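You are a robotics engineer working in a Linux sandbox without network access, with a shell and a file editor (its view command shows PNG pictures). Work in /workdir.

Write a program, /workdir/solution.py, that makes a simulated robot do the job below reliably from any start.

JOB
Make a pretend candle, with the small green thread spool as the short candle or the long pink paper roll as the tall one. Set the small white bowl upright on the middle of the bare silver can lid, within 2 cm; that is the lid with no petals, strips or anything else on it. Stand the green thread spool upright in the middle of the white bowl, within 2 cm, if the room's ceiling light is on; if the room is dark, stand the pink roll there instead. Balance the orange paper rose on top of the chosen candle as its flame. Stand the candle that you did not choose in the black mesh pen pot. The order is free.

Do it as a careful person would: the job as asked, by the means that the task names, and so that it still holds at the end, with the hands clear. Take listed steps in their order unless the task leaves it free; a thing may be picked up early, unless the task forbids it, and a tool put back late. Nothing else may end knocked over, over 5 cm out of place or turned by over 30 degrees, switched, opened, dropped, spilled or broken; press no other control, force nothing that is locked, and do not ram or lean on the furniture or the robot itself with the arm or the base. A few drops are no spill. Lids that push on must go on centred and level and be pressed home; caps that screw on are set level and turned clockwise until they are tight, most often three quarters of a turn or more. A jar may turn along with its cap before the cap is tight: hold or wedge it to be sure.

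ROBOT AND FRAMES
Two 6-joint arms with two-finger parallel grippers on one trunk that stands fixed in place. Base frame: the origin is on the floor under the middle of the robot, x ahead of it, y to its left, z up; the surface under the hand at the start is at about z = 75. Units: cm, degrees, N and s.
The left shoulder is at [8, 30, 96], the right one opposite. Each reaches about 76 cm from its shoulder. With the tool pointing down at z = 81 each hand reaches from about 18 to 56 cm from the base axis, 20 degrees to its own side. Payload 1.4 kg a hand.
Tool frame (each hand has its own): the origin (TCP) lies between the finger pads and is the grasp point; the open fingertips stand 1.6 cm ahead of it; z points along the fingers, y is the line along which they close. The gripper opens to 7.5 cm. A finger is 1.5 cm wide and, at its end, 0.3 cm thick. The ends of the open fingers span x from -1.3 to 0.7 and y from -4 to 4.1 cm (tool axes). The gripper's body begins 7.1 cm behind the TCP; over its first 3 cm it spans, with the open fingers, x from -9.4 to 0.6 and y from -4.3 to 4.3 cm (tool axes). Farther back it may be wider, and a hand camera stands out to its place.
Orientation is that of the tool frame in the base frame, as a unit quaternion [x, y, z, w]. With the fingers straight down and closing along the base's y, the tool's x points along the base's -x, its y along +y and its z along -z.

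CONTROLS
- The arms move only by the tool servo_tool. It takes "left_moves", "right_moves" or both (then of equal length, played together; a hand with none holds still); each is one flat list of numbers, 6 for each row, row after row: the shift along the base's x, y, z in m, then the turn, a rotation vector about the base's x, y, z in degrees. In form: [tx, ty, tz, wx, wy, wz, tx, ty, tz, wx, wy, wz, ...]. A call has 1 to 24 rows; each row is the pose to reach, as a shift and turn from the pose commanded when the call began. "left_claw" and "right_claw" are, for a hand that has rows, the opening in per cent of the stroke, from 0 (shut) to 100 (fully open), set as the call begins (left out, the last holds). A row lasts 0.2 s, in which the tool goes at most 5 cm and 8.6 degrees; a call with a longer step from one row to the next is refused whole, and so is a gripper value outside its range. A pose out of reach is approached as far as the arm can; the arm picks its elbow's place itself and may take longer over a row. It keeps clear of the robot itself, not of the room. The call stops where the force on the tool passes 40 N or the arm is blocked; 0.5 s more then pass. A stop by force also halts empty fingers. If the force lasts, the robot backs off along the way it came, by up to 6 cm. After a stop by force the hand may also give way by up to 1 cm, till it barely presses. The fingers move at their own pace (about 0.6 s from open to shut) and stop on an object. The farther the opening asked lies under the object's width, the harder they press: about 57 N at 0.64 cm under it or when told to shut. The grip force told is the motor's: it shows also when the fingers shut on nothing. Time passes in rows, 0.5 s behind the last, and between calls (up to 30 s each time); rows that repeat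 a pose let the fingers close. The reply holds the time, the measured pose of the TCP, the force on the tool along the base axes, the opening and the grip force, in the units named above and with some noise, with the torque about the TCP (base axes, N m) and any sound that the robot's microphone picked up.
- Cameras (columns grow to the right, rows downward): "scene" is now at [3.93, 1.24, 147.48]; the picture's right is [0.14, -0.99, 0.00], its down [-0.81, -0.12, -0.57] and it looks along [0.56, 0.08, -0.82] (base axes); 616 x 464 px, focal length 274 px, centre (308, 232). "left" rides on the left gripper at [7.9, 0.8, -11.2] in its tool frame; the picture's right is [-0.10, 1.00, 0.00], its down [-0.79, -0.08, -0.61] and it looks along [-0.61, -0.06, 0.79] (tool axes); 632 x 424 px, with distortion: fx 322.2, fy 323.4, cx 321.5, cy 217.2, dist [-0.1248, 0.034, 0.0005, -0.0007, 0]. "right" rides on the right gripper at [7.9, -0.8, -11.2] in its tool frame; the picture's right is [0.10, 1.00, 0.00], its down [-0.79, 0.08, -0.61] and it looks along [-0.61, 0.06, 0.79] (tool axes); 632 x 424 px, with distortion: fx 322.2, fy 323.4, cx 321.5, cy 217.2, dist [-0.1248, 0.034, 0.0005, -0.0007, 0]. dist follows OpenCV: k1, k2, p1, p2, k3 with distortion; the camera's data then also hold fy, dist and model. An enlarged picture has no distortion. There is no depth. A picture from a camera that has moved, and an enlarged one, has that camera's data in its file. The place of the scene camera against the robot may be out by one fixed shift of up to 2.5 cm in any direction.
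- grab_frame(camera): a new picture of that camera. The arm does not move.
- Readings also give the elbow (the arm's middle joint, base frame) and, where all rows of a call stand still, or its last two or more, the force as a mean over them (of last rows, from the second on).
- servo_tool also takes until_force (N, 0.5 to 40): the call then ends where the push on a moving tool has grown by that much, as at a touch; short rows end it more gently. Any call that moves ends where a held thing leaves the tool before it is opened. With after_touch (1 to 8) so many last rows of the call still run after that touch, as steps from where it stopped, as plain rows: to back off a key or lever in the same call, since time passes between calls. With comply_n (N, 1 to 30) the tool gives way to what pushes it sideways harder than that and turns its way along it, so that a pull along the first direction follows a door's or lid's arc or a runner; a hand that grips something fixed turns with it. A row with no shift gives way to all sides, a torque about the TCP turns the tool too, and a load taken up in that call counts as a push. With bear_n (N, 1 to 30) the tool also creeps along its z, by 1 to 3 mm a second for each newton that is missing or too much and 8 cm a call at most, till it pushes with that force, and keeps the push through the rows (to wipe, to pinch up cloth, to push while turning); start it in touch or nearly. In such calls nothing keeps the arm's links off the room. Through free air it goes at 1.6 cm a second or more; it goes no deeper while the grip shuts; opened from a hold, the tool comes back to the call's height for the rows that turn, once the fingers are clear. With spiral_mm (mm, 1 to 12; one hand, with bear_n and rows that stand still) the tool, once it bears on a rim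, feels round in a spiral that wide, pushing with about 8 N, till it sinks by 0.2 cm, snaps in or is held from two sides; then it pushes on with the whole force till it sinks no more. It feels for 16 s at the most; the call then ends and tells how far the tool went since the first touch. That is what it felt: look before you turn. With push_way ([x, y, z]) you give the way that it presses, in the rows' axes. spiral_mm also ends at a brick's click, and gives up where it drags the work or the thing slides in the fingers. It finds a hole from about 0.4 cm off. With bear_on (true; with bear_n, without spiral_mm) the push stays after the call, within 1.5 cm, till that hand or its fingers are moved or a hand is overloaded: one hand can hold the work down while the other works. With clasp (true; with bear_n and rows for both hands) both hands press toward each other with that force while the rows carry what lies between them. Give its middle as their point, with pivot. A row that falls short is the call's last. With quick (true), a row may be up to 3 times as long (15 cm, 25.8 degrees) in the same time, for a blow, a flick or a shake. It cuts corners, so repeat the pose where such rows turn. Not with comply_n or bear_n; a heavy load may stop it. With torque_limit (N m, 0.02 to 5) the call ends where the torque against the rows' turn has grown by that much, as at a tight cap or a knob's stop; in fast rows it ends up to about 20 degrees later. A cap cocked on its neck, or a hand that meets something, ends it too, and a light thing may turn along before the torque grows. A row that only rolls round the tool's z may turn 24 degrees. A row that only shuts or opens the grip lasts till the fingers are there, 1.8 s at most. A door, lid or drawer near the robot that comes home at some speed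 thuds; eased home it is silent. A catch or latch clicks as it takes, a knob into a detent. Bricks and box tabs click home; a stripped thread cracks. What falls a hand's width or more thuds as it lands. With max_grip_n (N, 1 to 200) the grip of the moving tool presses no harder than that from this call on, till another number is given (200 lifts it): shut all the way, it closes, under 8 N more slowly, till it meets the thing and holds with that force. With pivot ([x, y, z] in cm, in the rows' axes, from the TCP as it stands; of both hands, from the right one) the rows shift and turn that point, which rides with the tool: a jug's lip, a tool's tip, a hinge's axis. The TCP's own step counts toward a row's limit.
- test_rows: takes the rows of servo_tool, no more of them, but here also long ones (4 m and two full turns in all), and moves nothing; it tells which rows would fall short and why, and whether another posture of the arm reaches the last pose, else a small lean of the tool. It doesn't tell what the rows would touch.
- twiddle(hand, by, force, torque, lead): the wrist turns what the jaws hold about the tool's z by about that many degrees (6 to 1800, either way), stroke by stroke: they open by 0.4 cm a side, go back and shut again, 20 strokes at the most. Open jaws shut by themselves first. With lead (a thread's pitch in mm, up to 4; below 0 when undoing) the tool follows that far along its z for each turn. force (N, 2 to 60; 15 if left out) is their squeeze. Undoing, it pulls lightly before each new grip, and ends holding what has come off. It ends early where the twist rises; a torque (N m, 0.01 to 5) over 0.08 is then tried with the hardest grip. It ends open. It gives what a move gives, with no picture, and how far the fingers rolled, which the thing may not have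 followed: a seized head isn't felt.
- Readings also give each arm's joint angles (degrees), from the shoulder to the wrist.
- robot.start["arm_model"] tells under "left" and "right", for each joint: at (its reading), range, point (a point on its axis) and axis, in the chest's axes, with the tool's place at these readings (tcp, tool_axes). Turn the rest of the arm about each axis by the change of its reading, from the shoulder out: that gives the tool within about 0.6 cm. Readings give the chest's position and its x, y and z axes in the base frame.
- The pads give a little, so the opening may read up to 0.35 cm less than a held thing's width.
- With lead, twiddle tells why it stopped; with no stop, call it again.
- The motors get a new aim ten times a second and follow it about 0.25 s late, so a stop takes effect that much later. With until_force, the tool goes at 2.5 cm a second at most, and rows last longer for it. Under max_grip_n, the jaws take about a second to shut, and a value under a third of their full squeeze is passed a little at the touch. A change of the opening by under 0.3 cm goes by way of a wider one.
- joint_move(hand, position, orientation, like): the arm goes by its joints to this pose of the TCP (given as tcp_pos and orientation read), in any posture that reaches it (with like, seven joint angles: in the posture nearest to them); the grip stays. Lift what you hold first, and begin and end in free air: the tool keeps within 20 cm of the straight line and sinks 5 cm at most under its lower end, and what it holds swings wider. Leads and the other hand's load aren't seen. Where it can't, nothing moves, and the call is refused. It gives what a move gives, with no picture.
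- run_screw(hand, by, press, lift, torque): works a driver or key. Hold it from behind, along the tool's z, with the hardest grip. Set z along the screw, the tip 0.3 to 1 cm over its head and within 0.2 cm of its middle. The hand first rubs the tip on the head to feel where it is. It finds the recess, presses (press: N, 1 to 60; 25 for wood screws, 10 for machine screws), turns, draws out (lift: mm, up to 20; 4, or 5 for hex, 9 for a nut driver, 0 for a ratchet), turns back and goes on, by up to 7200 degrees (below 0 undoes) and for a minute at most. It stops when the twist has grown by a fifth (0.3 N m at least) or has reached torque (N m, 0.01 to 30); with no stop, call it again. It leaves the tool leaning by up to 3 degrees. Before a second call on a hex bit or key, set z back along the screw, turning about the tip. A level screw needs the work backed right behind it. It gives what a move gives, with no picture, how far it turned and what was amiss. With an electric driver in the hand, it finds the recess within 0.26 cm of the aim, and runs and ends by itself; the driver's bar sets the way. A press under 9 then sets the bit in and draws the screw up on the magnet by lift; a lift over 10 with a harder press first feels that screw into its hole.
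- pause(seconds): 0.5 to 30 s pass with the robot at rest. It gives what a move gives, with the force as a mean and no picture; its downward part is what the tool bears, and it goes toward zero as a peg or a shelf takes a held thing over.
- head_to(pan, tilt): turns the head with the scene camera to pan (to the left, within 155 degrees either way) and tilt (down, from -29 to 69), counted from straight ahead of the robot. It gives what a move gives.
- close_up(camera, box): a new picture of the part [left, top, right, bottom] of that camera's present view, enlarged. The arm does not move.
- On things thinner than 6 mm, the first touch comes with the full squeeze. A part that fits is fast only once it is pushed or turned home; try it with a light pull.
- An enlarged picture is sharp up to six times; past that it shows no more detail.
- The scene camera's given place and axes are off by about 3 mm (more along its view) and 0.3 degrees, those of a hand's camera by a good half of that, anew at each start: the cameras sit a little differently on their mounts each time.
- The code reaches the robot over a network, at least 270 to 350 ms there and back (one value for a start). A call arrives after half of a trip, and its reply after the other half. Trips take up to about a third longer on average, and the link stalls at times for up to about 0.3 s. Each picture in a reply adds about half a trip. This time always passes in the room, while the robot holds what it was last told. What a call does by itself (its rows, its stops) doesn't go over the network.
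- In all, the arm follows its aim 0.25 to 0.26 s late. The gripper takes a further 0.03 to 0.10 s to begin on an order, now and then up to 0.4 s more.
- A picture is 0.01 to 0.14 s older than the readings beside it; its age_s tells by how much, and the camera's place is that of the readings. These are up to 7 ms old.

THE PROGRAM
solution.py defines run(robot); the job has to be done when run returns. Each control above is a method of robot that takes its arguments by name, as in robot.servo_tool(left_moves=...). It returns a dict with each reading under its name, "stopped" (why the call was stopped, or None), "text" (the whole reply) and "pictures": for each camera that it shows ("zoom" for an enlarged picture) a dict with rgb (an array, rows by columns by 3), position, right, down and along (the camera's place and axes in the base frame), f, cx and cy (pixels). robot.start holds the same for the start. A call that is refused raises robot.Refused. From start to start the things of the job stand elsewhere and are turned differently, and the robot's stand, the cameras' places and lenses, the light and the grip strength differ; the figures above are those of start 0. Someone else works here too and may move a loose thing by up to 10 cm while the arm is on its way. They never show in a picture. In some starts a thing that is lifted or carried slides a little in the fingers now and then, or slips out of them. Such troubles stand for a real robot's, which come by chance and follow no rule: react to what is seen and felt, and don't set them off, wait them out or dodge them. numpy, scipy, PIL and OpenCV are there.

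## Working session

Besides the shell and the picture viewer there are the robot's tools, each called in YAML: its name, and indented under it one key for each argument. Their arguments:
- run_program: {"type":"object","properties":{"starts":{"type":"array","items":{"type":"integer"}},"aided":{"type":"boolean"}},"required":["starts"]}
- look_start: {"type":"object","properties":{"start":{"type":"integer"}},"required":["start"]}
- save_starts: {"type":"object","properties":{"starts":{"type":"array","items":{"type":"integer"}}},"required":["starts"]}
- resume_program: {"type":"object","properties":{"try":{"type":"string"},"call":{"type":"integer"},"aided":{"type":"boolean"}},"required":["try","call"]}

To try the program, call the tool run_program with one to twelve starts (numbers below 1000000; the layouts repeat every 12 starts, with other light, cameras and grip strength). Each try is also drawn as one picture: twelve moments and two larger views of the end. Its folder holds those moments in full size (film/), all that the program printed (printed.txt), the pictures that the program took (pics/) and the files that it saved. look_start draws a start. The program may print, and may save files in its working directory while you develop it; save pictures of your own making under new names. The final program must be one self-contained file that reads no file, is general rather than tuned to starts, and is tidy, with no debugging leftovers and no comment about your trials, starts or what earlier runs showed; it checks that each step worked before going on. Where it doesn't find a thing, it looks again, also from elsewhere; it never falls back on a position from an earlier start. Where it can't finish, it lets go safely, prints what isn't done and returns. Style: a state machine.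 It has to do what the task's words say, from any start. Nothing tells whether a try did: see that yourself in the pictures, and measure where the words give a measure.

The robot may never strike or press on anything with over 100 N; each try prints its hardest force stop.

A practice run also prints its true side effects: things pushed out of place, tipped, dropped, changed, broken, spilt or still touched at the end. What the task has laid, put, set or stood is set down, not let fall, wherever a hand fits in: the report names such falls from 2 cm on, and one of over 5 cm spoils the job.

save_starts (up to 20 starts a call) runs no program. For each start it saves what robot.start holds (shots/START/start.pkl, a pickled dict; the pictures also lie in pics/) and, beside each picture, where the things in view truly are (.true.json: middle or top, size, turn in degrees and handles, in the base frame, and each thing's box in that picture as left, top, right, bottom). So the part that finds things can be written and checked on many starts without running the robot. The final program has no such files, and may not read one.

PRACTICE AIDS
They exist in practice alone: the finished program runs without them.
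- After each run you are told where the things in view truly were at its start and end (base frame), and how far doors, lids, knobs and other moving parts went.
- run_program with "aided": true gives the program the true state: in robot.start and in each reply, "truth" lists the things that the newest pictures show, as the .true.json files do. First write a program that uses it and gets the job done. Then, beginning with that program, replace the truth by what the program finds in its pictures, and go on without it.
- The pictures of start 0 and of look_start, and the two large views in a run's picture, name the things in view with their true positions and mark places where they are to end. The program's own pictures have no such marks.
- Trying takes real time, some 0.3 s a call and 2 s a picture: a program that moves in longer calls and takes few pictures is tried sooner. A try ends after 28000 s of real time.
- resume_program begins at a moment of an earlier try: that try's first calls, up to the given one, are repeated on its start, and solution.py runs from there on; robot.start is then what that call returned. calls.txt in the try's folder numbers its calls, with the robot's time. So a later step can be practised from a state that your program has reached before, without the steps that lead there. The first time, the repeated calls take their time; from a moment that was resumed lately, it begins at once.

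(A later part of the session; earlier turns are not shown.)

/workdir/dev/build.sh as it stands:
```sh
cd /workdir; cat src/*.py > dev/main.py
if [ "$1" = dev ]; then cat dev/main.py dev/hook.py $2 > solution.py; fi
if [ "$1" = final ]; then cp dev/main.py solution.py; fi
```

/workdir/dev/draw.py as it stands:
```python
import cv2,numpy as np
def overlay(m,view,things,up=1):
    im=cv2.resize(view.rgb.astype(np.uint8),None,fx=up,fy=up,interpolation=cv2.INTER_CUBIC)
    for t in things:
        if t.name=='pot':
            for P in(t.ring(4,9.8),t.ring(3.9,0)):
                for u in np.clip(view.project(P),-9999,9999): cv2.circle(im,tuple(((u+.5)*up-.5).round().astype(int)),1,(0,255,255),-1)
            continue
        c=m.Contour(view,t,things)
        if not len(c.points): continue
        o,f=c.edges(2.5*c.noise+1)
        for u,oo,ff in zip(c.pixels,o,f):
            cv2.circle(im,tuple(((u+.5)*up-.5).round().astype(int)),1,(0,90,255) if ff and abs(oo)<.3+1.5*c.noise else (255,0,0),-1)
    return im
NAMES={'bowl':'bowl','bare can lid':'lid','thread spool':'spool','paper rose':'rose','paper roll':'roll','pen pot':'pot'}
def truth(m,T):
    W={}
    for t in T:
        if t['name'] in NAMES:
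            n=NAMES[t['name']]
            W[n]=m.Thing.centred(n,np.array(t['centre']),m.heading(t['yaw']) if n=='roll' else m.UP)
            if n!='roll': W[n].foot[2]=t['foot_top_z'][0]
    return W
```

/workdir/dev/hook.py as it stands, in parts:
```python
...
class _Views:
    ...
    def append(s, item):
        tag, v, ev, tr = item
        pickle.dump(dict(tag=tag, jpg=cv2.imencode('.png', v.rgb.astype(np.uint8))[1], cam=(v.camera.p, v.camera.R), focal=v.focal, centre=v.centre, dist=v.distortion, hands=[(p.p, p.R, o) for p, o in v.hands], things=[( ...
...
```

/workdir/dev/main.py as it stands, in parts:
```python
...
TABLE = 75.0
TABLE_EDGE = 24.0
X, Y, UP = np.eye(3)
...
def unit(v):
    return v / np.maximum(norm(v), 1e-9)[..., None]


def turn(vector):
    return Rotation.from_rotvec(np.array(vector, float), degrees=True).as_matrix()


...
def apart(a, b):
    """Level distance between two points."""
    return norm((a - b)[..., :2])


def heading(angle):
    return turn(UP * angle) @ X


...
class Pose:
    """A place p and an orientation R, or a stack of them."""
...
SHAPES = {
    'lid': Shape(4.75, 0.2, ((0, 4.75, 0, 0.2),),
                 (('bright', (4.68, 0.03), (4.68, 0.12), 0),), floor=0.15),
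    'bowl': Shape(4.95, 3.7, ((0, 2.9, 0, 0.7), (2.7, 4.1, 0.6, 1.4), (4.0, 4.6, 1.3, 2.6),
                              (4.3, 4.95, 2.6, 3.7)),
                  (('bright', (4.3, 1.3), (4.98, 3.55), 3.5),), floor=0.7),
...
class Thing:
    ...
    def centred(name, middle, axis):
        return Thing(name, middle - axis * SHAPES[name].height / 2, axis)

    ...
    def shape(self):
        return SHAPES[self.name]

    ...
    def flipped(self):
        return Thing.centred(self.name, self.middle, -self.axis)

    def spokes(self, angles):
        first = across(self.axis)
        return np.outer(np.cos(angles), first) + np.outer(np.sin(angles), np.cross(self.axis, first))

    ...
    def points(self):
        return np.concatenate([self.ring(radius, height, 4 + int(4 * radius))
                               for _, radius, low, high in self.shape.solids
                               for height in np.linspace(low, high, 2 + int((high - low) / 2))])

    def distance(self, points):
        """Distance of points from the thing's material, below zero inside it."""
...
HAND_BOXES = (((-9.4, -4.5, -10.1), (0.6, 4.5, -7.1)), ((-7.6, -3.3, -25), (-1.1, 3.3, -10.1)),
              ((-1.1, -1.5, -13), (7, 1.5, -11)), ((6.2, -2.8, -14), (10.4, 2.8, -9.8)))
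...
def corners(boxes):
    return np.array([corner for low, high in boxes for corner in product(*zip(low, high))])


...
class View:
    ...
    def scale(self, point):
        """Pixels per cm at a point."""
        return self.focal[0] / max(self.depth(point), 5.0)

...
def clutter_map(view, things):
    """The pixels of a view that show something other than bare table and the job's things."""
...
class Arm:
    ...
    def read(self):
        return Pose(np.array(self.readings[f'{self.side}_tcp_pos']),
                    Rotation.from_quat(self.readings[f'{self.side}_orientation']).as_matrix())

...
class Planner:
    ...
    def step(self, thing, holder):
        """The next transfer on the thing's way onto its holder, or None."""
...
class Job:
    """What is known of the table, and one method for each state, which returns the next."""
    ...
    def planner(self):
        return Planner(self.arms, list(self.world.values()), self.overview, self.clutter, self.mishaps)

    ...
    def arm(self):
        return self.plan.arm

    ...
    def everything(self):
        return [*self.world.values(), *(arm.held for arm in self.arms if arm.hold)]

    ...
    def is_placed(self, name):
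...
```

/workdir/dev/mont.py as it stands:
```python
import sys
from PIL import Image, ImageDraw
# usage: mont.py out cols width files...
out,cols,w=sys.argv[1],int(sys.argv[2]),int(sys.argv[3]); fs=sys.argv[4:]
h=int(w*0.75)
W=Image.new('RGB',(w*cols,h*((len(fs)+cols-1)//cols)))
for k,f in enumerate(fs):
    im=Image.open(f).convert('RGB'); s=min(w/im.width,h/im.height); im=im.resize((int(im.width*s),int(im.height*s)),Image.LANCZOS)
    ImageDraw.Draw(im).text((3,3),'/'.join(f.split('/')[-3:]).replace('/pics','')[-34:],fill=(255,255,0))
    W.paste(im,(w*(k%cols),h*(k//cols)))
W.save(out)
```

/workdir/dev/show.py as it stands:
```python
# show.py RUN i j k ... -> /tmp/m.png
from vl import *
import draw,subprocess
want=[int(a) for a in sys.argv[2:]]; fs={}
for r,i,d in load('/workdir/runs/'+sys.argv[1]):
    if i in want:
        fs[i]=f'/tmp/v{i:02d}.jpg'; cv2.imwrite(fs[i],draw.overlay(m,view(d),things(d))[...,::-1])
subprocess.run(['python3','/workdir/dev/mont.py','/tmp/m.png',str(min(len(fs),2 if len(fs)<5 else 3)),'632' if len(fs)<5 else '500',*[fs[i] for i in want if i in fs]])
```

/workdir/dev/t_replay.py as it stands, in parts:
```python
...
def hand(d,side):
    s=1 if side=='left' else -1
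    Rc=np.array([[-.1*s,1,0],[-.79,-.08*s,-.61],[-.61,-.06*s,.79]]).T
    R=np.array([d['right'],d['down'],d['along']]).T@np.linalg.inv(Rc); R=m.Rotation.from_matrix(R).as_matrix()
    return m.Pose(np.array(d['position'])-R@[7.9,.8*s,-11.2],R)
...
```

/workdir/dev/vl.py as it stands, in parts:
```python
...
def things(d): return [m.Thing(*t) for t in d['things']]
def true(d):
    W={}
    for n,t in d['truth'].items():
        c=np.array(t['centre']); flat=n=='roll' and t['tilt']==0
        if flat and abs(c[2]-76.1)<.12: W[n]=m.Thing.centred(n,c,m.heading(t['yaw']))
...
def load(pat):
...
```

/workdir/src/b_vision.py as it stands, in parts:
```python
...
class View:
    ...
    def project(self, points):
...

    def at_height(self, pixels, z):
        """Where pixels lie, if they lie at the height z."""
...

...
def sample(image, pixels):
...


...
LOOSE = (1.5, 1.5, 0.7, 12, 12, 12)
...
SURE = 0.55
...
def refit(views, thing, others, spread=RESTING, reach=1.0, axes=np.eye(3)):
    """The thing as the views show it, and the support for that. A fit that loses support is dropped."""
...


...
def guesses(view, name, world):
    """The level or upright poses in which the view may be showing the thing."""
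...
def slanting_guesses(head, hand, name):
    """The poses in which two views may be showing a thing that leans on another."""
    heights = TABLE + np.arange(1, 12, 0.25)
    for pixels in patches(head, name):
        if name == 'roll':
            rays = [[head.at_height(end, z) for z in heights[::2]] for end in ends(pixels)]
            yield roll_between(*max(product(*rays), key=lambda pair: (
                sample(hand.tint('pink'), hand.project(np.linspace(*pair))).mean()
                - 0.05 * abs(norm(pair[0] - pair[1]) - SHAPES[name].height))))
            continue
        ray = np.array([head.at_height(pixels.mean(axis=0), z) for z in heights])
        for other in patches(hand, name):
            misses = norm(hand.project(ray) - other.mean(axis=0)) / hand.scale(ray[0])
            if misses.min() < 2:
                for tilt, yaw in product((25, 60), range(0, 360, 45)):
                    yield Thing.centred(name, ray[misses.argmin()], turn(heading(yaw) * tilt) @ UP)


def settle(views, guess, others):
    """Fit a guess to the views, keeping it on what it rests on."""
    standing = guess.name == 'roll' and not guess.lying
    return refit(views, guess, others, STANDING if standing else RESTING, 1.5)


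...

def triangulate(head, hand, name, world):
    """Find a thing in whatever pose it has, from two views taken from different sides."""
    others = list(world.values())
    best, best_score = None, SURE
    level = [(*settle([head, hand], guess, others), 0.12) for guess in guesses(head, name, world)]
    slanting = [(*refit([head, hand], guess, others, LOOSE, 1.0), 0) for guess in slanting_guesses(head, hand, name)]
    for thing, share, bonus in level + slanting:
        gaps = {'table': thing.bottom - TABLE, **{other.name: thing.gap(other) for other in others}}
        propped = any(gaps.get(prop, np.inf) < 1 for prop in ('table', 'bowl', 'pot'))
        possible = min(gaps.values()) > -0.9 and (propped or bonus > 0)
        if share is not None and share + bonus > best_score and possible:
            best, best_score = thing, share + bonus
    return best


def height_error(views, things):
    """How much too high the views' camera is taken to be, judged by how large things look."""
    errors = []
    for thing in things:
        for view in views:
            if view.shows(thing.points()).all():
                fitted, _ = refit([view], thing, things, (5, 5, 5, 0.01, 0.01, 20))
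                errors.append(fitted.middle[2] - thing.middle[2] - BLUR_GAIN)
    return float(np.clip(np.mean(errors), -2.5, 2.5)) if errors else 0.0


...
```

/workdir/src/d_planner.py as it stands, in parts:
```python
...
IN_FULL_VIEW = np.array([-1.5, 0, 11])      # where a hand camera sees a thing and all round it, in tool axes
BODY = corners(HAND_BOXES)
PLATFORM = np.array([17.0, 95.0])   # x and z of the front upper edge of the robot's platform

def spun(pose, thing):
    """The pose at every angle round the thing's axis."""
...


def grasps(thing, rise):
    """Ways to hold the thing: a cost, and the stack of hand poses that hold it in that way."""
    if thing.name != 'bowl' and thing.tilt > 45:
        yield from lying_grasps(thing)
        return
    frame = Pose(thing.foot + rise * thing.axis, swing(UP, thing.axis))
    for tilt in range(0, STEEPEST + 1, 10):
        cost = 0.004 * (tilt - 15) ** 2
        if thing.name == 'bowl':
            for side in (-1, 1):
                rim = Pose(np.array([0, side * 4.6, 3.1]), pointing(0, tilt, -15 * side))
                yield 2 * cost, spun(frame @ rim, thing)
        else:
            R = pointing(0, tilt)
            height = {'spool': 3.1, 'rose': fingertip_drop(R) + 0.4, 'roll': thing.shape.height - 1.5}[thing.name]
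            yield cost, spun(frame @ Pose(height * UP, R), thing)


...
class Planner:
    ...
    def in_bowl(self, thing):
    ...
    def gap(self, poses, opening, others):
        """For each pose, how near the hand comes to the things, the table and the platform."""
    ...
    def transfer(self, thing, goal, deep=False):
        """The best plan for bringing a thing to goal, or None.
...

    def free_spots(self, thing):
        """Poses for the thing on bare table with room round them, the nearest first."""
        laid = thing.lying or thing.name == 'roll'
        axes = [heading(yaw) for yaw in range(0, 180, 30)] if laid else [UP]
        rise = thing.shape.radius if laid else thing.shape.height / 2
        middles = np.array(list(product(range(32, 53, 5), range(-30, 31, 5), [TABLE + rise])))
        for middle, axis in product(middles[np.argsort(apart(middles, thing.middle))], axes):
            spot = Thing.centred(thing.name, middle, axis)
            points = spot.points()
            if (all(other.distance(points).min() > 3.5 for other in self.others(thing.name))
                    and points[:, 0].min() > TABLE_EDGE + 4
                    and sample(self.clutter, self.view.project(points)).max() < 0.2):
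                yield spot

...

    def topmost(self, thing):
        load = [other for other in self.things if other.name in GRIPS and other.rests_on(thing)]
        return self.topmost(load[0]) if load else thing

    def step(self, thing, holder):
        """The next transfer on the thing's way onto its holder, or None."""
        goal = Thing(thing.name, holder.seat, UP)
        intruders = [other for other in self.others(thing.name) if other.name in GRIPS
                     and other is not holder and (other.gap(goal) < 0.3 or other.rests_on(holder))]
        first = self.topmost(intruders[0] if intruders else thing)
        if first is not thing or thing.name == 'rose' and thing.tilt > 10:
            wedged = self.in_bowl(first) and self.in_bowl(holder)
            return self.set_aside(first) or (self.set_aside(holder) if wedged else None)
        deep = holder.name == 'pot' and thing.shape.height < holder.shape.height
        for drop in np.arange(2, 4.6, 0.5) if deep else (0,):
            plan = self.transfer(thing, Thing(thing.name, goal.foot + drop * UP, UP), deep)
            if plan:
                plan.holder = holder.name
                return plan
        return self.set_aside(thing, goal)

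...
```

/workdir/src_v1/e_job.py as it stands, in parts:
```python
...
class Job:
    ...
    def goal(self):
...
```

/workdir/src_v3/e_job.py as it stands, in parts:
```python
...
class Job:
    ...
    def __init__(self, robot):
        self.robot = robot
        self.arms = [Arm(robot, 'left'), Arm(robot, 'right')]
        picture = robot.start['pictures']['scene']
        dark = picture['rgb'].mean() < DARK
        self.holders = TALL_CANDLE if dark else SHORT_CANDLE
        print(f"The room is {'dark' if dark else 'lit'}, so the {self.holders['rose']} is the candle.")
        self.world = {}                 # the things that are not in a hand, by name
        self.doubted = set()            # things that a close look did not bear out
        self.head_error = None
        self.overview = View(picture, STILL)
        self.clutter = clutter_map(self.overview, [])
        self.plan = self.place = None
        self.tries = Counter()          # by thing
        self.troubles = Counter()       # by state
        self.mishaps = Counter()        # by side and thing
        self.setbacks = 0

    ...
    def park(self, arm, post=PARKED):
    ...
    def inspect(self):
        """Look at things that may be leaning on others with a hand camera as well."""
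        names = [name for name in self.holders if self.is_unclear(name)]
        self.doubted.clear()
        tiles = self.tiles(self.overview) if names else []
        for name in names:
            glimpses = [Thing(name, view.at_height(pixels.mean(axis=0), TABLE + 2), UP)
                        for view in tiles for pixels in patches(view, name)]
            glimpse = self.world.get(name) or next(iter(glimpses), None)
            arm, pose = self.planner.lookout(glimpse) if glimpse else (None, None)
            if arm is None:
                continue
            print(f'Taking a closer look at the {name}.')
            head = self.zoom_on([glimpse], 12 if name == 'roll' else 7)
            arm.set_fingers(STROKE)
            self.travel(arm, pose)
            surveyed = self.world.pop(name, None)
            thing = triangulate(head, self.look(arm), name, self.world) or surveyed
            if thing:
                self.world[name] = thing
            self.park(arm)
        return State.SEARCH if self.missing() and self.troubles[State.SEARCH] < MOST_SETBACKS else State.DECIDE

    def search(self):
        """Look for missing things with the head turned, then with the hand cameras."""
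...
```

```bash
cd /workdir && cp -r src src_v4 && python3 - <<'E'
import re
p='src/b_vision.py'; s=open(p).read()
old=s[s.index("        ray = np.array([head.at_height(pixels.mean(axis=0), z) for z in heights])"):s.index("def settle(")]
new='''        ray = [Thing.centred(name, head.at_height(pixels.mean(axis=0), z), UP) for z in heights]
        middle = max(ray, key=lambda thing: sample(tint, hand.project(thing.points())).mean()).middle
        for tilt, yaw in product((25, 55, 85), range(0, 360, 45)):
            yield Thing.centred(name, middle, turn(heading(yaw) * tilt) @ UP)


'''
s=s.replace(old,new)
s=s.replace('''    heights = TABLE + np.arange(1, 12, 0.25)
''','''    heights = TABLE + np.arange(1, 12, 0.25)
    tint = hand.tint(SHAPES[name].outlines[0][0])
''')
s=s.replace("sample(hand.tint('pink'), hand.project(np.linspace(*pair))).mean()","sample(tint, hand.project(np.linspace(*pair))).mean()")
s=s.replace('''def triangulate(head''','''def right_way_round(views, rose):
    """The rose with its axis from its smooth foot to its ridged petals, as far as the views show them."""
    ways = [(way.axis @ unit(view.eye - way.middle), view, way) for view in views for way in (rose, rose.flipped())]
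    facing, view, way = max(ways, key=lambda item: item[0])
    if facing < 0.3:
        return rose
    span = np.arange(-1.1, 1.11, 0.1)[:, None]
    first, second = way.spokes(np.radians([0, 90]))
    face = way.flipped().foot + span[:, None] * first + span * second
    shade = np.log(sample(view.tint('bright'), view.project(face)) + 0.05)
    ridges = np.abs(cv2.GaussianBlur(shade, (0, 0), 0.7) - cv2.GaussianBlur(shade, (0, 0), 2)).mean()
    return way if ridges > 0.008 else way.flipped()


def triangulate(head''')
s=s.replace('''            best, best_score = thing, share + bonus
    return best
''','''            best, best_score = thing, share + bonus
    return right_way_round([head, hand], best) if best and name == 'rose' else best
''')
open(p,'w').write(s)
E
sh dev/build.sh; cd dev; time python3 t_tri.py '0[12]*' 2>&1 | cut -c1-160
```

```text
014_start15005 84 rose true tilt 19 -> (21, array([-0.  ,  0.1 , -0.07]), 1.0)
015_start11006 22 spool true tilt 90 -> (90, array([ 0.  ,  0.04, -0.05]), 0.94)
015_start11006 30 spool true tilt 90 -> (90, array([ 0.07, -0.01, -0.05]), 0.96)
015_start11006 38 spool true tilt 90 -> (90, array([-0.02, -0.02, -0.05]), 0.98)
015_start11006 46 spool true tilt 90 -> (90, array([-0.02, -0.02, -0.05]), 0.97)
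015_start11006 54 spool true tilt 90 -> (90, array([ 0.05, -0.04, -0.05]), 1.0)
015_start11006 62 spool true tilt 90 -> (90, array([-0.03, -0.08, -0.05]), 1.0)
015_start11006 70 bowl true tilt 13 -> (56, array([ 31.37, -89.23, -22.47]), 0.6)
015_start11006 79 bowl true tilt 12 -> None
015_start11006 88 bowl true tilt 14 -> (27, array([ 33.93, -89.69, -23.38]), 0.57)
015_start11006 97 bowl true tilt 13 -> None
015_start11006 106 bowl true tilt 14 -> (28, array([ 32.24, -91.91, -23.05]), 0.58)
015_start11006 115 bowl true tilt 17 -> (26, array([ 31.29, -89.85, -22.83]), 0.59)
015_start11006 124 bowl true tilt 18 -> None
015_start11006 133 bowl true tilt 22 -> None
015_start11006 142 bowl true tilt 24 -> None
015_start11006 152 bowl true tilt 27 -> None
015_start11006 161 bowl true tilt 27 -> None
015_start11006 170 bowl true tilt 27 -> None
015_start11006 179 bowl true tilt 0 -> None
015_start11006 188 bowl true tilt 0 -> None
015_start11006 197 bowl true tilt 0 -> None
015_start11006 206 bowl true tilt 0 -> None
015_start11006 215 bowl true tilt 0 -> None
015_start11006 224 bowl true tilt 0 -> (24, array([  59.55, -118.98,   75.62]), 0.56)
015_start11006 233 bowl true tilt 0 -> None
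015_start11006 242 bowl true tilt 0 -> None
015_start11006 251 bowl true tilt 0 -> None
015_start11006 260 bowl true tilt 0 -> (25, array([  58.35, -120.02,   75.09]), 0.61)
015_start11006 269 bowl true tilt 0 -> None
015_start12002 32 rose true tilt 27 -> (29, array([-0.16, -0.  , -0.09]), 1.0)
015_start12002 46 rose true tilt 18 -> (20, array([ 0.09,  0.06, -0.14]), 1.0)
015_start12012 32 rose true tilt 87 -> (101, array([ 0.05,  0.14, -0.09]), 0.75)
015_start12012 46 rose true tilt 87 -> (92, array([ 0.08,  0.03, -0.14]), 0.72)
015_start13007 40 roll true tilt 0 -> (90, array([ 0.03, -0.06,  0.  ]), 1.0)
015_start16008 40 rose true tilt 125 -> (60, array([ 0.12, -0.  , -0.74]), 0.95)
015_start16008 43 roll true tilt 45 -> (90, array([ 0.02, -0.03,  0.  ]), 0.7)
015_start17009 31 bowl true tilt 0 -> (0, array([ 1.22,  1.14, -0.05]), 0.5)
015_start17009 39 bowl true tilt 0 -> (0, array([ 1.22,  1.14, -0.05]), 0.5)
015_start17009 47 bowl true tilt 0 -> (0, array([ 1.22,  1.14, -0.05]), 0.5)
015_start17009 55 bowl true tilt 0 -> (0, array([ 1.22,  1.14, -0.05]), 0.5)
015_start17009 63 bowl true tilt 0 -> (0, array([ 1.22,  1.14, -0.05]), 0.5)
015_start17009 71 bowl true tilt 0 -> (0, array([ 1.22,  1.15, -0.05]), 0.5)
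015_start17009 79 bowl true tilt 0 -> (0, array([ 1.22,  1.14, -0.05]), 0.5)
015_start17009 88 roll true tilt 0 -> (92, array([-0.55,  0.16,  0.88]), 0.73)
015_start17009 96 roll true tilt 0 -> (92, array([-0.51,  0.15,  0.8 ]), 0.74)
015_start17009 104 roll true tilt 0 -> (93, array([-0.52,  0.15,  0.84]), 0.75)
015_start17009 112 roll true tilt 0 -> (92, array([-0.51,  0.15,  0.8 ]), 0.74)
015_start17009 120 roll true tilt 0 -> (92, array([-0.48,  0.14,  0.75]), 0.75)
015_start17009 128 roll true tilt 0 -> (92, array([-0.51,  0.15,  0.81]), 0.75)
015_start17009 136 roll true tilt 0 -> (92, array([-0.48,  0.14,  0.75]), 0.75)
015_start17009 144 roll true tilt 0 -> (92, array([-0.51,  0.15,  0.81]), 0.75)
015_start18010 9 bowl true tilt 0 -> (0, array([-0.83,  1.2 , -0.05]), 0.71)
015_start19011 30 rose true tilt 0 -> (0, array([-0.09,  0.07, -0.  ]), 0.99)
015_start19011 38 rose true tilt 0 -> (0, array([-0.15,  0.03, -0.  ]), 1.0)
016_start27 19 spool true tilt 0 -> (0, array([0.04, 0.04, 0.05]), 0.91)
016_start32 19 spool true tilt 0 -> (0, array([-0.08, -0.02,  0.05]), 0.92)
017_start20002 9 bowl true tilt 0 -> (0, array([ 0.73,  0.85, -0.05]), 1.0)
017_start22007 19 spool true tilt 0 -> (4, array([-0.12, -0.01, -0.12]), 0.95)
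017_start23001 9 bowl true tilt 0 -> (0, array([ 0.06,  1.02, -0.05]), 1.0)
017_start24010 29 rose true tilt 0 -> (0, array([-0.09,  0.03, -0.  ]), 0.95)
017_start25003 29 rose true tilt 0 -> (0, array([-0.13, -0.03, -0.  ]), 1.0)
017_start26006 39 roll true tilt 0 -> (90, array([-0.12, -0.03,  0.  ]), 0.7)
017_start27005 9 bowl true tilt 0 -> (0, array([-0.68, -1.03, -0.31]), 1.0)
018_start11006 22 spool true tilt 90 -> (90, array([ 0.02,  0.01, -0.05]), 0.98)
018_start30003 20 spool true tilt 90 -> (90, array([-0.07,  0.14, -0.  ]), 0.81)
018_start31001 22 spool true tilt 90 -> (90, array([-0.01, -0.  , -0.05]), 0.98)
018_start33010 40 roll true tilt 0 -> (92, array([-0.27, -0.05,  0.38]), 0.95)
018_start37008 20 spool true tilt 90 -> (90, array([ 0.02,  0.05, -0.  ]), 0.93)
018_start41004 10 bowl true tilt 0 -> (0, array([-0.19,  1.83, -0.05]), 1.0)
018_start41004 31 spool true tilt 90 -> (91, array([ 0.09, -0.02, -0.13]), 0.97)
019_start36 29 rose true tilt 0 -> (0, array([-0.01, -0.03, -0.  ]), 1.0)
019_start39 19 roll true tilt 0 -> (90, array([0.04, 0.05, 0.  ]), 0.97)
019_start39 32 roll true tilt 90 -> (1, array([ 0.27,  0.04, -0.05]), 0.76)
019_start39 38 rose true tilt 0 -> (0, array([-0.06,  0.1 ,  0.  ]), 1.0)
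019_start39 44 rose true tilt 0 -> (0, array([-0.06,  0.01,  0.  ]), 1.0)
019_start39 50 rose true tilt 0 -> (0, array([-0.04,  0.06,  0.  ]), 1.0)
019_start39 56 rose true tilt 0 -> (0, array([-0.02,  0.1 ,  0.  ]), 1.0)
019_start39 62 rose true tilt 0 -> (0, array([-0.02,  0.09,  0.  ]), 1.0)
019_start39 68 rose true tilt 0 -> (0, array([-0.11,  0.01,  0.  ]), 0.99)
019_start39 74 rose true tilt 0 -> (0, array([-0.06,  0.02,  0.  ]), 1.0)
019_start39 80 rose true tilt 0 -> (0, array([-0.11, -0.01,  0.  ]), 0.99)
020_start39 35 roll true tilt 90 -> (0, array([ 0.06,  0.05, -0.05]), 0.81)
020_start42 20 bowl true tilt 0 -> (0, array([-1.23,  1.1 , -0.05]), 0.77)
020_start42 43 roll true tilt 90 -> (92, array([-0.22, -0.08,  0.31]), 0.84)
020_start49 10 spool true tilt 90 -> (90, array([-0.51,  0.04,  0.05]), 1.0)
020_start49 19 bowl true tilt 0 -> (0, array([-0.66,  0.42, -0.05]), 0.92)
023_start70000 30 rose true tilt 0 -> (5, array([-0.01, -0.07, -0.11]), 1.0)
023_start71001 29 rose true tilt 0 -> (0, array([ 0.1 , -0.11, -0.  ]), 0.96)
023_start71001 38 rose true tilt 7 -> (4, array([ 0.24, -0.06, -0.11]), 1.0)
023_start72002 29 rose true tilt 0 -> (0, array([0.06, 0.02, 0.  ]), 0.85)
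023_start72002 38 rose true tilt 72 -> (65, array([-0.15, -0.03,  0.06]), 0.97)
023_start73003 30 rose true tilt 81 -> (81, array([-0.12, -0.06,  0.08]), 0.92)
023_start73003 38 rose true tilt 81 -> (98, array([-0.18, -0.1 ,  0.13]), 0.87)
023_start73003 51 spool true tilt 0 -> (0, array([ 0.04, -0.03, -0.  ]), 0.81)
023_start80008 30 rose true tilt 72 -> (70, array([ 0.05, -0.07, -0.28]), 1.0)
023_start80008 39 rose true tilt 0 -> (0, array([-0.09, -0.14, -0.  ]), 1.0)
023_start81009 30 rose true tilt 168 -> (180, array([-0.29, -0.05,  0.1 ]), 0.88)
023_start82014 29 rose true tilt 0 -> (0, array([-0.02, -0.06,  0.  ]), 0.99)
023_start82014 38 rose true tilt 44 -> (42, array([-0.11,  0.01,  0.18]), 1.0)
023_start83015 30 rose true tilt 43 -> (45, array([ 0.02, -0.01, -0.32]), 1.0)
real	5m45.205s
user	5m19.932s
sys	0m19.107s
```

```bash
cd /workdir/dev && python3 show.py 015_start16008 39 40 && grep -n 'triangulate 39' ../runs/015_start16008/dev.txt | cut -c1-330
```

```text
207:  triangulate 39 ('rose[-0.05 -1.   -0.69]t62/125', array([49.45,  7.7 , 77.61]), array([0.02, 0.88, 0.47])) {'name': 'paper rose', 'centre': [49.5, 8.7, 78.3], 'size': [5.2, 5.2, 2.4], 'yaw': 22.0, 'tilt': 125, 'foot_top_z': [74.8, 81.8]}
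```

View /tmp/m.png

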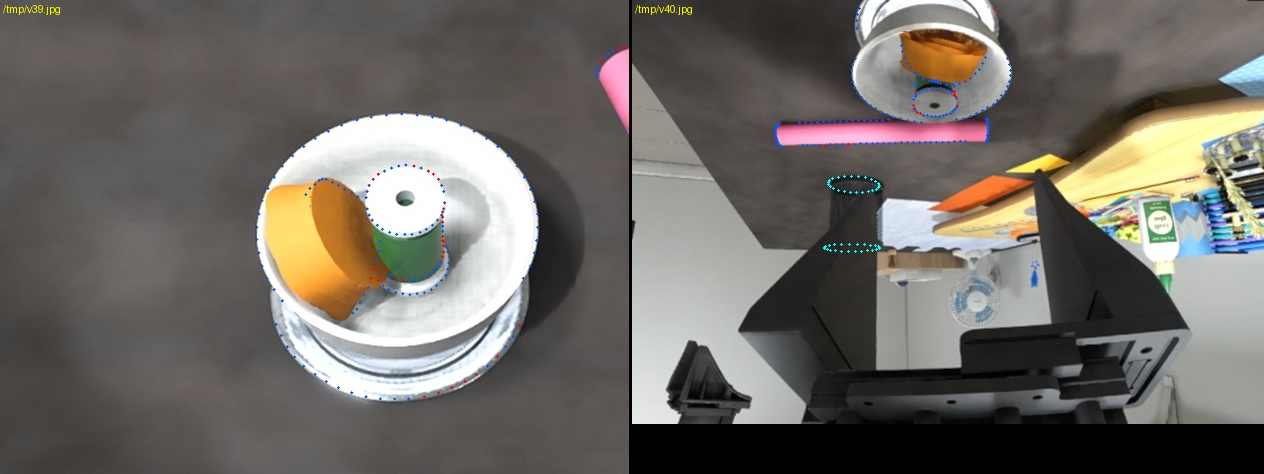

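```bash
cd /workdir && python3 - <<'E'
p='src/b_vision.py'; s=open(p).read()
s=s.replace("product((25, 55, 85), range(0, 360, 45))","product((25, 55, 85, 120) if name == 'rose' else (25, 60), range(0, 360, 45))")
old=s[s.index("def right_way_round"):s.index("def height_error")]
new='''def is_reversed(views, rose):
    """Whether the views show ridged petals where the rose's smooth foot should be, or the other way round."""
    facing, view = max(((rose.axis @ unit(view.eye - rose.middle), view) for view in views),
                       key=lambda item: abs(item[0]))
    span = np.arange(-1.1, 1.11, 0.1)[:, None]
    first, second = rose.spokes(np.radians([0, 90]))
    face = (rose.flipped() if facing > 0 else rose).foot + span[:, None] * first + span * second
    shade = np.log(sample(view.tint('bright'), view.project(face)) + 0.05)
    ridged = np.abs(cv2.GaussianBlur(shade, (0, 0), 0.7) - cv2.GaussianBlur(shade, (0, 0), 2)).mean() > 0.008
    return abs(facing) > 0.3 and ridged != (facing > 0)


def triangulate(head, hand, name, world):
    """Find a thing in whatever pose it has, from two views taken from different sides."""
    views, others = [head, hand], list(world.values())
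    best, best_score = None, SURE
    level = [(*settle(views, guess, others), 0) for guess in guesses(head, name, world)]
    slanting = [(*refit(views, guess, others, LOOSE), 0.12) for guess in slanting_guesses(head, hand, name)]
    for thing, share, handicap in level + slanting:
        gaps = {'table': thing.bottom - TABLE, **{other.name: thing.gap(other) for other in others}}
        propped = any(gaps.get(prop, np.inf) < 1 for prop in ('table', 'bowl', 'pot'))
        possible = min(gaps.values()) > -0.9 and (propped or not handicap)
        if share is not None and share - handicap > best_score and possible:
            best, best_score = thing, share - handicap
    if best and name == 'rose' and is_reversed(views, best):
        best, _ = refit(views, best.flipped(), others, LOOSE)
    return best


'''
s=s.replace(old,new); open(p,'w').write(s)

p='src/d_planner.py'; s=open(p).read()
s=s.replace('''BODY = corners(HAND_BOXES)
''','''PAD_INSET = 0.5         # how far the pads reach past an upright thing's axis, to hold it in their middle
LEVEL_AXES = [heading(yaw) for yaw in range(0, 360, 30)]
BODY = corners(HAND_BOXES)
''')
s=s.replace('''    if thing.name != 'bowl' and thing.tilt > 45:
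        yield from''','''    if thing.tilt > 135:
        thing = thing.flipped()
    if thing.name != 'bowl' and thing.tilt > 45:
        yield from''')
s=s.replace("spun(frame @ Pose(height * UP, R), thing)","spun(frame @ Pose(height * UP - PAD_INSET * X, R), thing)")
old=s[s.index("    def free_spots"):s.index("    def topmost")]
new='''    def free_spots(self, thing, axes=None):
        """Poses for the thing on bare table with room round them, the nearest first."""
        axes = axes or (LEVEL_AXES[:6] if thing.lying or thing.name == 'roll' else [UP])
        rise = thing.shape.radius if abs(axes[0][2]) < 0.5 else thing.shape.height / 2
        middles = np.array(list(product(range(32, 53, 5), range(-30, 31, 5), [TABLE + rise])))
        for middle, axis in product(middles[np.argsort(apart(middles, thing.middle))], axes):
            spot = Thing.centred(thing.name, middle, axis)
            points = spot.points()
            if (all(other.distance(points).min() > 3.5 for other in self.others(thing.name))
                    and points[:, 0].min() > TABLE_EDGE + 4
                    and sample(self.clutter, self.view.project(points)).max() < 0.2):
                yield spot

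    def set_aside(self, thing, goal=None, axes=None):
        """A plan that takes the thing to a free spot from which it can go on to goal, or None."""
        for spot in self.free_spots(thing, axes):
            plan = self.transfer(thing, spot)
            if plan and (goal is None or self.transfer(spot, goal)):
                return plan
        return None

    def turn_over(self, rose):
        """A plan for a rose that cannot be set upright in one go: onto its side, or at least out of the bowl."""
        on_edge = [unit(axis - 0.2 * UP) for axis in LEVEL_AXES]
        plan = self.set_aside(rose, next(self.free_spots(rose), None), on_edge)
        return plan or (self.set_aside(rose, axes=[-UP]) if self.in_bowl(rose) else None)

'''
s=s.replace(old,new)
s=s.replace('''            wedged = self.in_bowl(first) and self.in_bowl(holder)
            return self.set_aside(first) or (self.set_aside(holder) if wedged else None)
''','''            plan = self.set_aside(first)
            if plan is None and first.name == 'rose':
                plan = self.turn_over(first)
            if plan is None and self.in_bowl(first) and self.in_bowl(holder):
                plan = self.set_aside(holder)
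            return plan
''')
open(p,'w').write(s)

p='src/e_job.py'; s=open(p).read()
s=s.replace('''            if thing:
                self.world[name] = thing
            self.park(arm)
''','''            if thing:
                self.world[name] = thing
                if name == 'rose' and thing.tilt > 10:
                    self.doubted.add(name)
            self.park(arm)
''')
s=s.replace("# things that a close look did not bear out","# things that need a closer look after the next survey")
open(p,'w').write(s)
E
sh dev/build.sh; cd dev; cat t_side.py; (python3 t_tri.py '023*'; python3 t_tri.py '015_start1[26]0*' ) 2>&1 | cut -c1-160
```

```text
import sys,pickle,json,time,numpy as np
import main as m, draw
np.set_printoptions(suppress=True,precision=1,linewidth=200)
rng=np.random.default_rng(1)
for s in map(int,sys.argv[1:]):
    st=pickle.load(open(f'/workdir/shots/{s}/start.pkl','rb'))
    class R: start=st
    job=m.Job(R)
    T=json.load(open(f'/workdir/shots/{s}/pics/000_scene.true.json'))
    job.world=draw.truth(m,T if isinstance(T,list) else T['things'])
    job.clutter=m.clutter_map(job.overview,job.everything())
    W=job.world; W['bowl']=m.Thing('bowl',W['lid'].seat,m.UP); W['spool']=m.Thing('spool',W['bowl'].seat,m.UP)
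    out=[]
    for r,z,tilt,way in((7,77.4,65,0),(7,77.4,80,180),(7.6,77.5,80,90),(13,77.5,80,None),(2.9,78.9,75,180),(2.9,78.9,80,0)):
        a=rng.uniform(-140,-40); yaw=a+(rng.uniform(0,360) if way is None else way)
        ax=m.heading(yaw)*np.sin(np.radians(tilt))+m.UP*np.cos(np.radians(tilt))
        W['rose']=m.Thing.centred('rose',np.append((W['bowl'].foot+r*m.heading(a))[:2],z),ax)
        t0=time.process_time(); p=job.planner.step(W['rose'],W['spool'])
        out.append((p and p.thing.name+' '+p.arm.side[0],round(time.process_time()-t0),job.planner.lookout(W['rose'])[0] is not None))
    print(s,out,flush=True)
023_start70000 30 rose true tilt 0 -> (5, array([-0.01, -0.07, -0.11]), 1.0)
023_start71001 29 rose true tilt 0 -> (0, array([ 0.1 , -0.11, -0.  ]), 0.96)
023_start71001 38 rose true tilt 7 -> (4, array([ 0.24, -0.06, -0.11]), 1.0)
023_start72002 29 rose true tilt 0 -> (0, array([0.06, 0.02, 0.  ]), 0.85)
023_start72002 38 rose true tilt 72 -> (65, array([-0.15, -0.03,  0.06]), 0.97)
023_start73003 30 rose true tilt 81 -> (81, array([-0.12, -0.06,  0.08]), 0.92)
023_start73003 38 rose true tilt 81 -> (100, array([-0.25, -0.06, -0.02]), 0.79)
023_start73003 51 spool true tilt 0 -> (0, array([ 0.04, -0.03, -0.  ]), 0.81)
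023_start80008 30 rose true tilt 72 -> (70, array([ 0.05, -0.07, -0.28]), 1.0)
023_start80008 39 rose true tilt 0 -> (0, array([-0.09, -0.14, -0.  ]), 1.0)
023_start81009 30 rose true tilt 168 -> (172, array([ 0.12,  0.04, -0.09]), 0.91)
023_start82014 29 rose true tilt 0 -> (0, array([-0.02, -0.06,  0.  ]), 0.99)
023_start82014 38 rose true tilt 44 -> (42, array([-0.11,  0.01,  0.18]), 1.0)
023_start83015 30 rose true tilt 43 -> (45, array([ 0.02, -0.01, -0.32]), 1.0)
015_start12002 32 rose true tilt 27 -> (29, array([-0.16, -0.  , -0.09]), 1.0)
015_start12002 46 rose true tilt 18 -> (20, array([ 0.09,  0.06, -0.14]), 1.0)
015_start12012 32 rose true tilt 87 -> (98, array([-0.07, -0.3 ,  0.29]), 0.85)
015_start12012 46 rose true tilt 87 -> (93, array([-0.1 , -0.37,  0.32]), 0.82)
015_start16008 40 rose true tilt 125 -> (63, array([ 0.16, -0.05, -0.18]), 0.84)
015_start16008 43 roll true tilt 45 -> (90, array([ 0.02, -0.03,  0.  ]), 0.7)
```

```bash
cd /workdir/dev && cat > t_rev.py <<'E'
from vl import *
import draw
ims=[]
_r=m.is_reversed
def rev(views,rose):
    o=[]
    for view in views:
        facing=rose.axis@m.unit(view.eye-rose.middle)
        span=np.arange(-1.1,1.11,0.1)[:,None]; a,b=rose.spokes(np.radians([0,90]))
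        face=(rose.flipped() if facing>0 else rose).foot+span[:,None]*a+span*b
        sh=np.log(m.sample(view.tint('bright'),view.project(face))+0.05)
        x=np.abs(cv2.GaussianBlur(sh,(0,0),0.7)-cv2.GaussianBlur(sh,(0,0),2))
        o.append((round(float(facing),2),round(float(x.mean()),4),round(float(np.median(x)),4)))
        im=draw.overlay(m,view,[rose]).copy()
        for p in view.project(face[::4,::4]).reshape(-1,2): cv2.circle(im,tuple(map(int,p)),1,(0,255,0),-1)
        c=view.project(rose.middle); s=int(4.5*view.scale(rose.middle))
        ims.append(cv2.resize(cv2.getRectSubPix(im,(2*s,2*s),tuple(map(float,c))),(250,250),interpolation=cv2.INTER_CUBIC))
    print('   fit',round(rose.tilt),rose.axis,o,_r(views,rose)); return _r(views,rose)
m.is_reversed=rev
for pat,idx in (('023_start72002',(38,)),('023_start73003',(30,38)),('023_start80008',(30,)),('015_start12012',(32,46)),('015_start16008',(40,)),('023_start83015',(30,)),('023_start82014',(38,))):
  prev=None
  for r,i,d in load('/workdir/runs/'+pat):
    if i in idx:
        W={t.name:t for t in things(d)}; W.pop('rose',None)
        t=m.triangulate(view(prev),view(d),'rose',W); print(r,i,d['truth']['rose']['tilt'],round(t.tilt),t.axis)
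    prev=d
while len(ims)%6: ims.append(ims[0]*0)
cv2.imwrite('/tmp/m.png',np.vstack([np.hstack(ims[k:k+6]) for k in range(0,len(ims),6)])[...,::-1])
E
python3 t_rev.py
```

```text
   fit 65 [ 0.29 -0.86  0.42] [(0.06, 0.0121, 0.007), (0.4, 0.0468, 0.0347)] False
023_start72002 38 72 65 [ 0.29 -0.86  0.42]
   fit 81 [ 0.94 -0.3   0.16] [(-0.34, 0.0101, 0.0057), (-0.36, 0.0068, 0.0048)] False
023_start73003 30 81 81 [ 0.94 -0.3   0.16]
   fit 82 [ 0.92 -0.37  0.15] [(-0.34, 0.0124, 0.0077), (-0.32, 0.006, 0.0045)] True
023_start73003 38 81 100 [-0.93  0.32 -0.17]
   fit 70 [ 0.09 -0.94  0.34] [(0.28, 0.0452, 0.0313), (0.84, 0.0359, 0.0256)] False
023_start80008 30 72 70 [ 0.09 -0.94  0.34]
   fit 79 [-0.01  0.98  0.18] [(0.08, 0.0052, 0.0031), (-0.58, 0.0593, 0.0176)] True
015_start12012 32 87 98 [ 0.02 -0.99 -0.14]
   fit 88 [0.01 1.   0.04] [(-0.05, 0.0241, 0.0151), (-0.68, 0.068, 0.0302)] True
015_start12012 46 87 93 [-0.05 -1.   -0.05]
   fit 119 [-0.13  0.86 -0.49] [(-0.41, 0.0099, 0.0086), (0.3, 0.0319, 0.0235)] True
015_start16008 40 125 63 [ 0.17 -0.87  0.46]
   fit 45 [-0.06 -0.7   0.71] [(0.71, 0.103, 0.0837), (0.86, 0.0552, 0.0412)] False
023_start83015 30 43 45 [-0.06 -0.7   0.71]
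   fit 42 [-0.11 -0.66  0.74] [(0.76, 0.1612, 0.1359), (0.06, 0.007, 0.0045)] False
023_start82014 38 44 42 [-0.11 -0.66  0.74]
```

View /tmp/m.png

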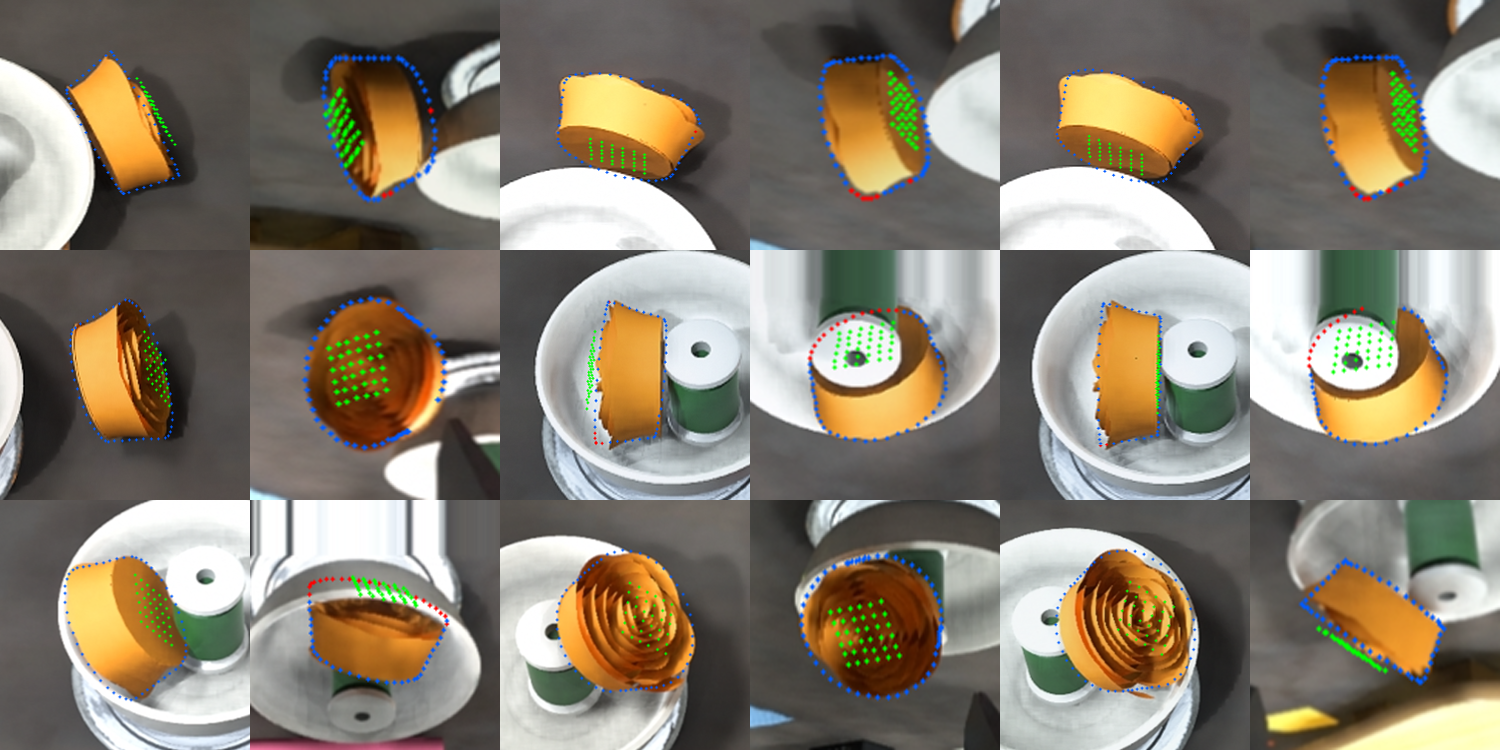

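```bash
cd /workdir && python3 - <<'E'
p='src/b_vision.py'; s=open(p).read()
old=s[s.index("def is_reversed"):s.index("def triangulate")]
new='''def is_reversed(view, rose):
    """Whether the view looks squarely at a smooth foot where the rose's ridged petals should be, or vice versa."""
    facing = rose.axis @ unit(view.eye - rose.middle)
    span = np.arange(-1.1, 1.11, 0.1)[:, None]
    first, second = rose.spokes(np.radians([0, 90]))
    face = (rose.flipped() if facing > 0 else rose).foot + span[:, None] * first + span * second
    shade = np.log(sample(view.tint('bright'), view.project(face)) + 0.05)
    ridged = np.abs(cv2.GaussianBlur(shade, (0, 0), 0.7) - cv2.GaussianBlur(shade, (0, 0), 2)).mean() > 0.012
    return abs(facing) > 0.6 and ridged != (facing > 0)


'''
s=s.replace(old,new).replace("is_reversed(views, best)","is_reversed(head, best)"); open(p,'w').write(s)
E
sh dev/build.sh; cd dev; ls ../shots | head -30 | tr '\n' ' '; cat > t_flip.py <<'E'
import sys,pickle,json,time,numpy as np
import main as m, draw
np.set_printoptions(suppress=True,precision=1,linewidth=200)
rng=np.random.default_rng(1)
for s in map(int,sys.argv[1:]):
    st=pickle.load(open(f'/workdir/shots/{s}/start.pkl','rb'))
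    class R: start=st
    job=m.Job(R)
    T=json.load(open(f'/workdir/shots/{s}/pics/000_scene.true.json'))
    job.world=draw.truth(m,T if isinstance(T,list) else T['things'])
    job.clutter=m.clutter_map(job.overview,job.everything())
    W0=job.world; W0['bowl']=m.Thing('bowl',W0['lid'].seat,m.UP); W0['spool']=m.Thing('spool',W0['bowl'].seat,m.UP)
    for r,z,tilt,way in((10,76.2,180,0),(8,76.2,170,90),(0,81.35,180,0),(7,77.4,80,180),(7.6,77.5,80,90),(13,77.5,80,None),(2.9,78.4,122,0)):
        W=job.world=dict(W0)
        a=rng.uniform(-140,-40); yaw=a+(rng.uniform(0,360) if way is None else way)
        ax=m.heading(yaw)*np.sin(np.radians(tilt))+m.UP*np.cos(np.radians(tilt))
        W['rose']=m.Thing.centred('rose',np.append((W['bowl'].foot+r*m.heading(a))[:2],z),ax)
        out=[]
        for k in range(6):
            if job.is_placed('rose'): break
            t0=time.process_time(); n='rose' if job.is_placed('spool') else 'spool'
            p=job.planner.step(W[n],W[job.holders[n]])
            out.append((p and f'{p.thing.name} {p.arm.side[0]} {p.goal.tilt:.0f}',round(time.process_time()-t0)))
            if not p: break
            g=p.goal
            if 90<g.tilt<120: g=m.Thing.centred('rose',g.middle-.15*m.UP,m.unit(m.unit(g.axis*(1,1,0))+.18*m.UP))
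            W[g.name]=g
            if g.name=='spool' and not p.holder and W['rose'].middle[2]>78: W['rose']=m.Thing.centred('rose',W['bowl'].seat+1.3*m.UP,-m.UP if tilt>100 else m.UP)
        print(s,(r,tilt,way),out,flush=True)
E
(python3 t_flip.py 0 1 2 > /tmp/a.txt 2>&1 & python3 t_flip.py 3 4 5 > /tmp/b.txt 2>&1; wait; cat /tmp/a.txt /tmp/b.txt)
```

```text
0 1 10 101 1010 11 12 123413 13 14 15 16 17 18 19 2 20 202 21 22 23 3 303 4 404 5 500014 505 5111 6 The room is lit, so the spool is the candle.
0 (10, 180, 0) [(None, 101)]
0 (8, 170, 90) [('rose l 101', 15), ('rose l 0', 0), ('rose r 0', 0)]
0 (0, 180, 0) [('rose l 101', 5), ('rose l 0', 0), ('rose l 0', 0)]
0 (7, 80, 180) [('rose l 0', 0), ('rose l 0', 0)]
0 (7.6, 80, 90) [('rose r 101', 7), ('rose r 0', 0), ('rose l 0', 0)]
0 (13, 80, None) [(None, 39)]
0 (2.9, 122, 0) [('spool r 0', 53), ('rose l 101', 5), ('spool l 0', 0), ('rose l 0', 0), ('rose l 0', 0)]
The room is lit, so the spool is the candle.
1 (10, 180, 0) [('rose r 101', 6), ('rose r 0', 0), ('rose l 0', 0)]
1 (8, 170, 90) [('rose r 101', 11), ('rose r 0', 0), ('rose l 0', 0)]
1 (0, 180, 0) [('rose r 101', 5), ('rose r 0', 0), ('rose l 0', 0)]
1 (7, 80, 180) [('rose l 0', 1), ('rose l 0', 0)]
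1 (7.6, 80, 90) [('rose r 101', 3), ('rose r 0', 0), ('rose l 0', 0)]
1 (13, 80, None) [('rose r 101', 2), ('rose r 0', 0), ('rose l 0', 0)]
1 (2.9, 122, 0) [('spool r 0', 38), ('rose l 101', 6), ('spool r 0', 0), ('rose l 0', 0), ('rose l 0', 0)]
The room is lit, so the spool is the candle.
2 (10, 180, 0) [('rose l 101', 13), ('rose r 0', 0), ('rose r 0', 0)]
2 (8, 170, 90) [('rose l 101', 17), ('rose r 0', 0), ('rose r 0', 0)]
2 (0, 180, 0) [('rose r 101', 6), ('rose r 0', 0), ('rose r 0', 0)]
2 (7, 80, 180) [('rose r 101', 4), ('rose r 0', 0), ('rose r 0', 0)]
2 (7.6, 80, 90) [(None, 18)]
2 (13, 80, None) [('rose r 0', 0), ('rose r 0', 0)]
2 (2.9, 122, 0) [('spool r 0', 45), ('rose l 101', 6), ('spool r 0', 0), ('rose l 0', 0), ('rose l 0', 0)]
The room is lit, so the spool is the candle.
3 (10, 180, 0) [('rose l 101', 50), ('rose l 0', 0), ('rose r 0', 0)]
3 (8, 170, 90) [('rose r 101', 10), ('rose l 0', 0), ('rose l 0', 0)]
3 (0, 180, 0) [('rose r 101', 5), ('rose l 0', 0), ('rose l 0', 0)]
3 (7, 80, 180) [('rose l 0', 0), ('rose l 0', 0)]
3 (7.6, 80, 90) [('rose l 101', 5), ('rose l 0', 0), ('rose l 0', 1)]
3 (13, 80, None) [('rose r 0', 0), ('rose l 0', 0)]
3 (2.9, 122, 0) [('spool r 0', 42), ('rose l 101', 7), ('spool l 0', 0), ('rose l 0', 0), ('rose l 0', 0)]
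The room is lit, so the spool is the candle.
4 (10, 180, 0) [('rose r 101', 8), ('rose r 0', 0), ('rose l 0', 0)]
4 (8, 170, 90) [('rose r 101', 7), ('rose l 0', 0), ('rose l 0', 0)]
4 (0, 180, 0) [('rose r 101', 4), ('rose l 0', 0), ('rose l 0', 0)]
4 (7, 80, 180) [('rose l 0', 0), ('rose l 0', 0)]
4 (7.6, 80, 90) [('rose r 101', 3), ('rose l 0', 0), ('rose l 0', 0)]
4 (13, 80, None) [('rose r 101', 2), ('rose l 0', 0), ('rose l 0', 0)]
4 (2.9, 122, 0) [('spool l 0', 41), ('rose l 101', 5), ('spool l 0', 0), ('rose l 0', 0), ('rose l 0', 0)]
The room is lit, so the spool is the candle.
5 (10, 180, 0) [('rose l 101', 16), ('rose r 0', 0), ('rose l 0', 0)]
5 (8, 170, 90) [('rose l 101', 24), ('rose r 0', 0), ('rose l 0', 1)]
5 (0, 180, 0) [('rose l 101', 7), ('rose l 0', 0), ('rose l 0', 0)]
5 (7, 80, 180) [('rose l 0', 1), ('rose l 0', 0)]
5 (7.6, 80, 90) [(None, 21)]
5 (13, 80, None) [('rose r 0', 0), ('rose r 0', 0)]
5 (2.9, 122, 0) [('spool l 0', 16), ('rose l 101', 7), ('spool l 0', 0), ('rose l 0', 0), ('rose l 0', 0)]
```

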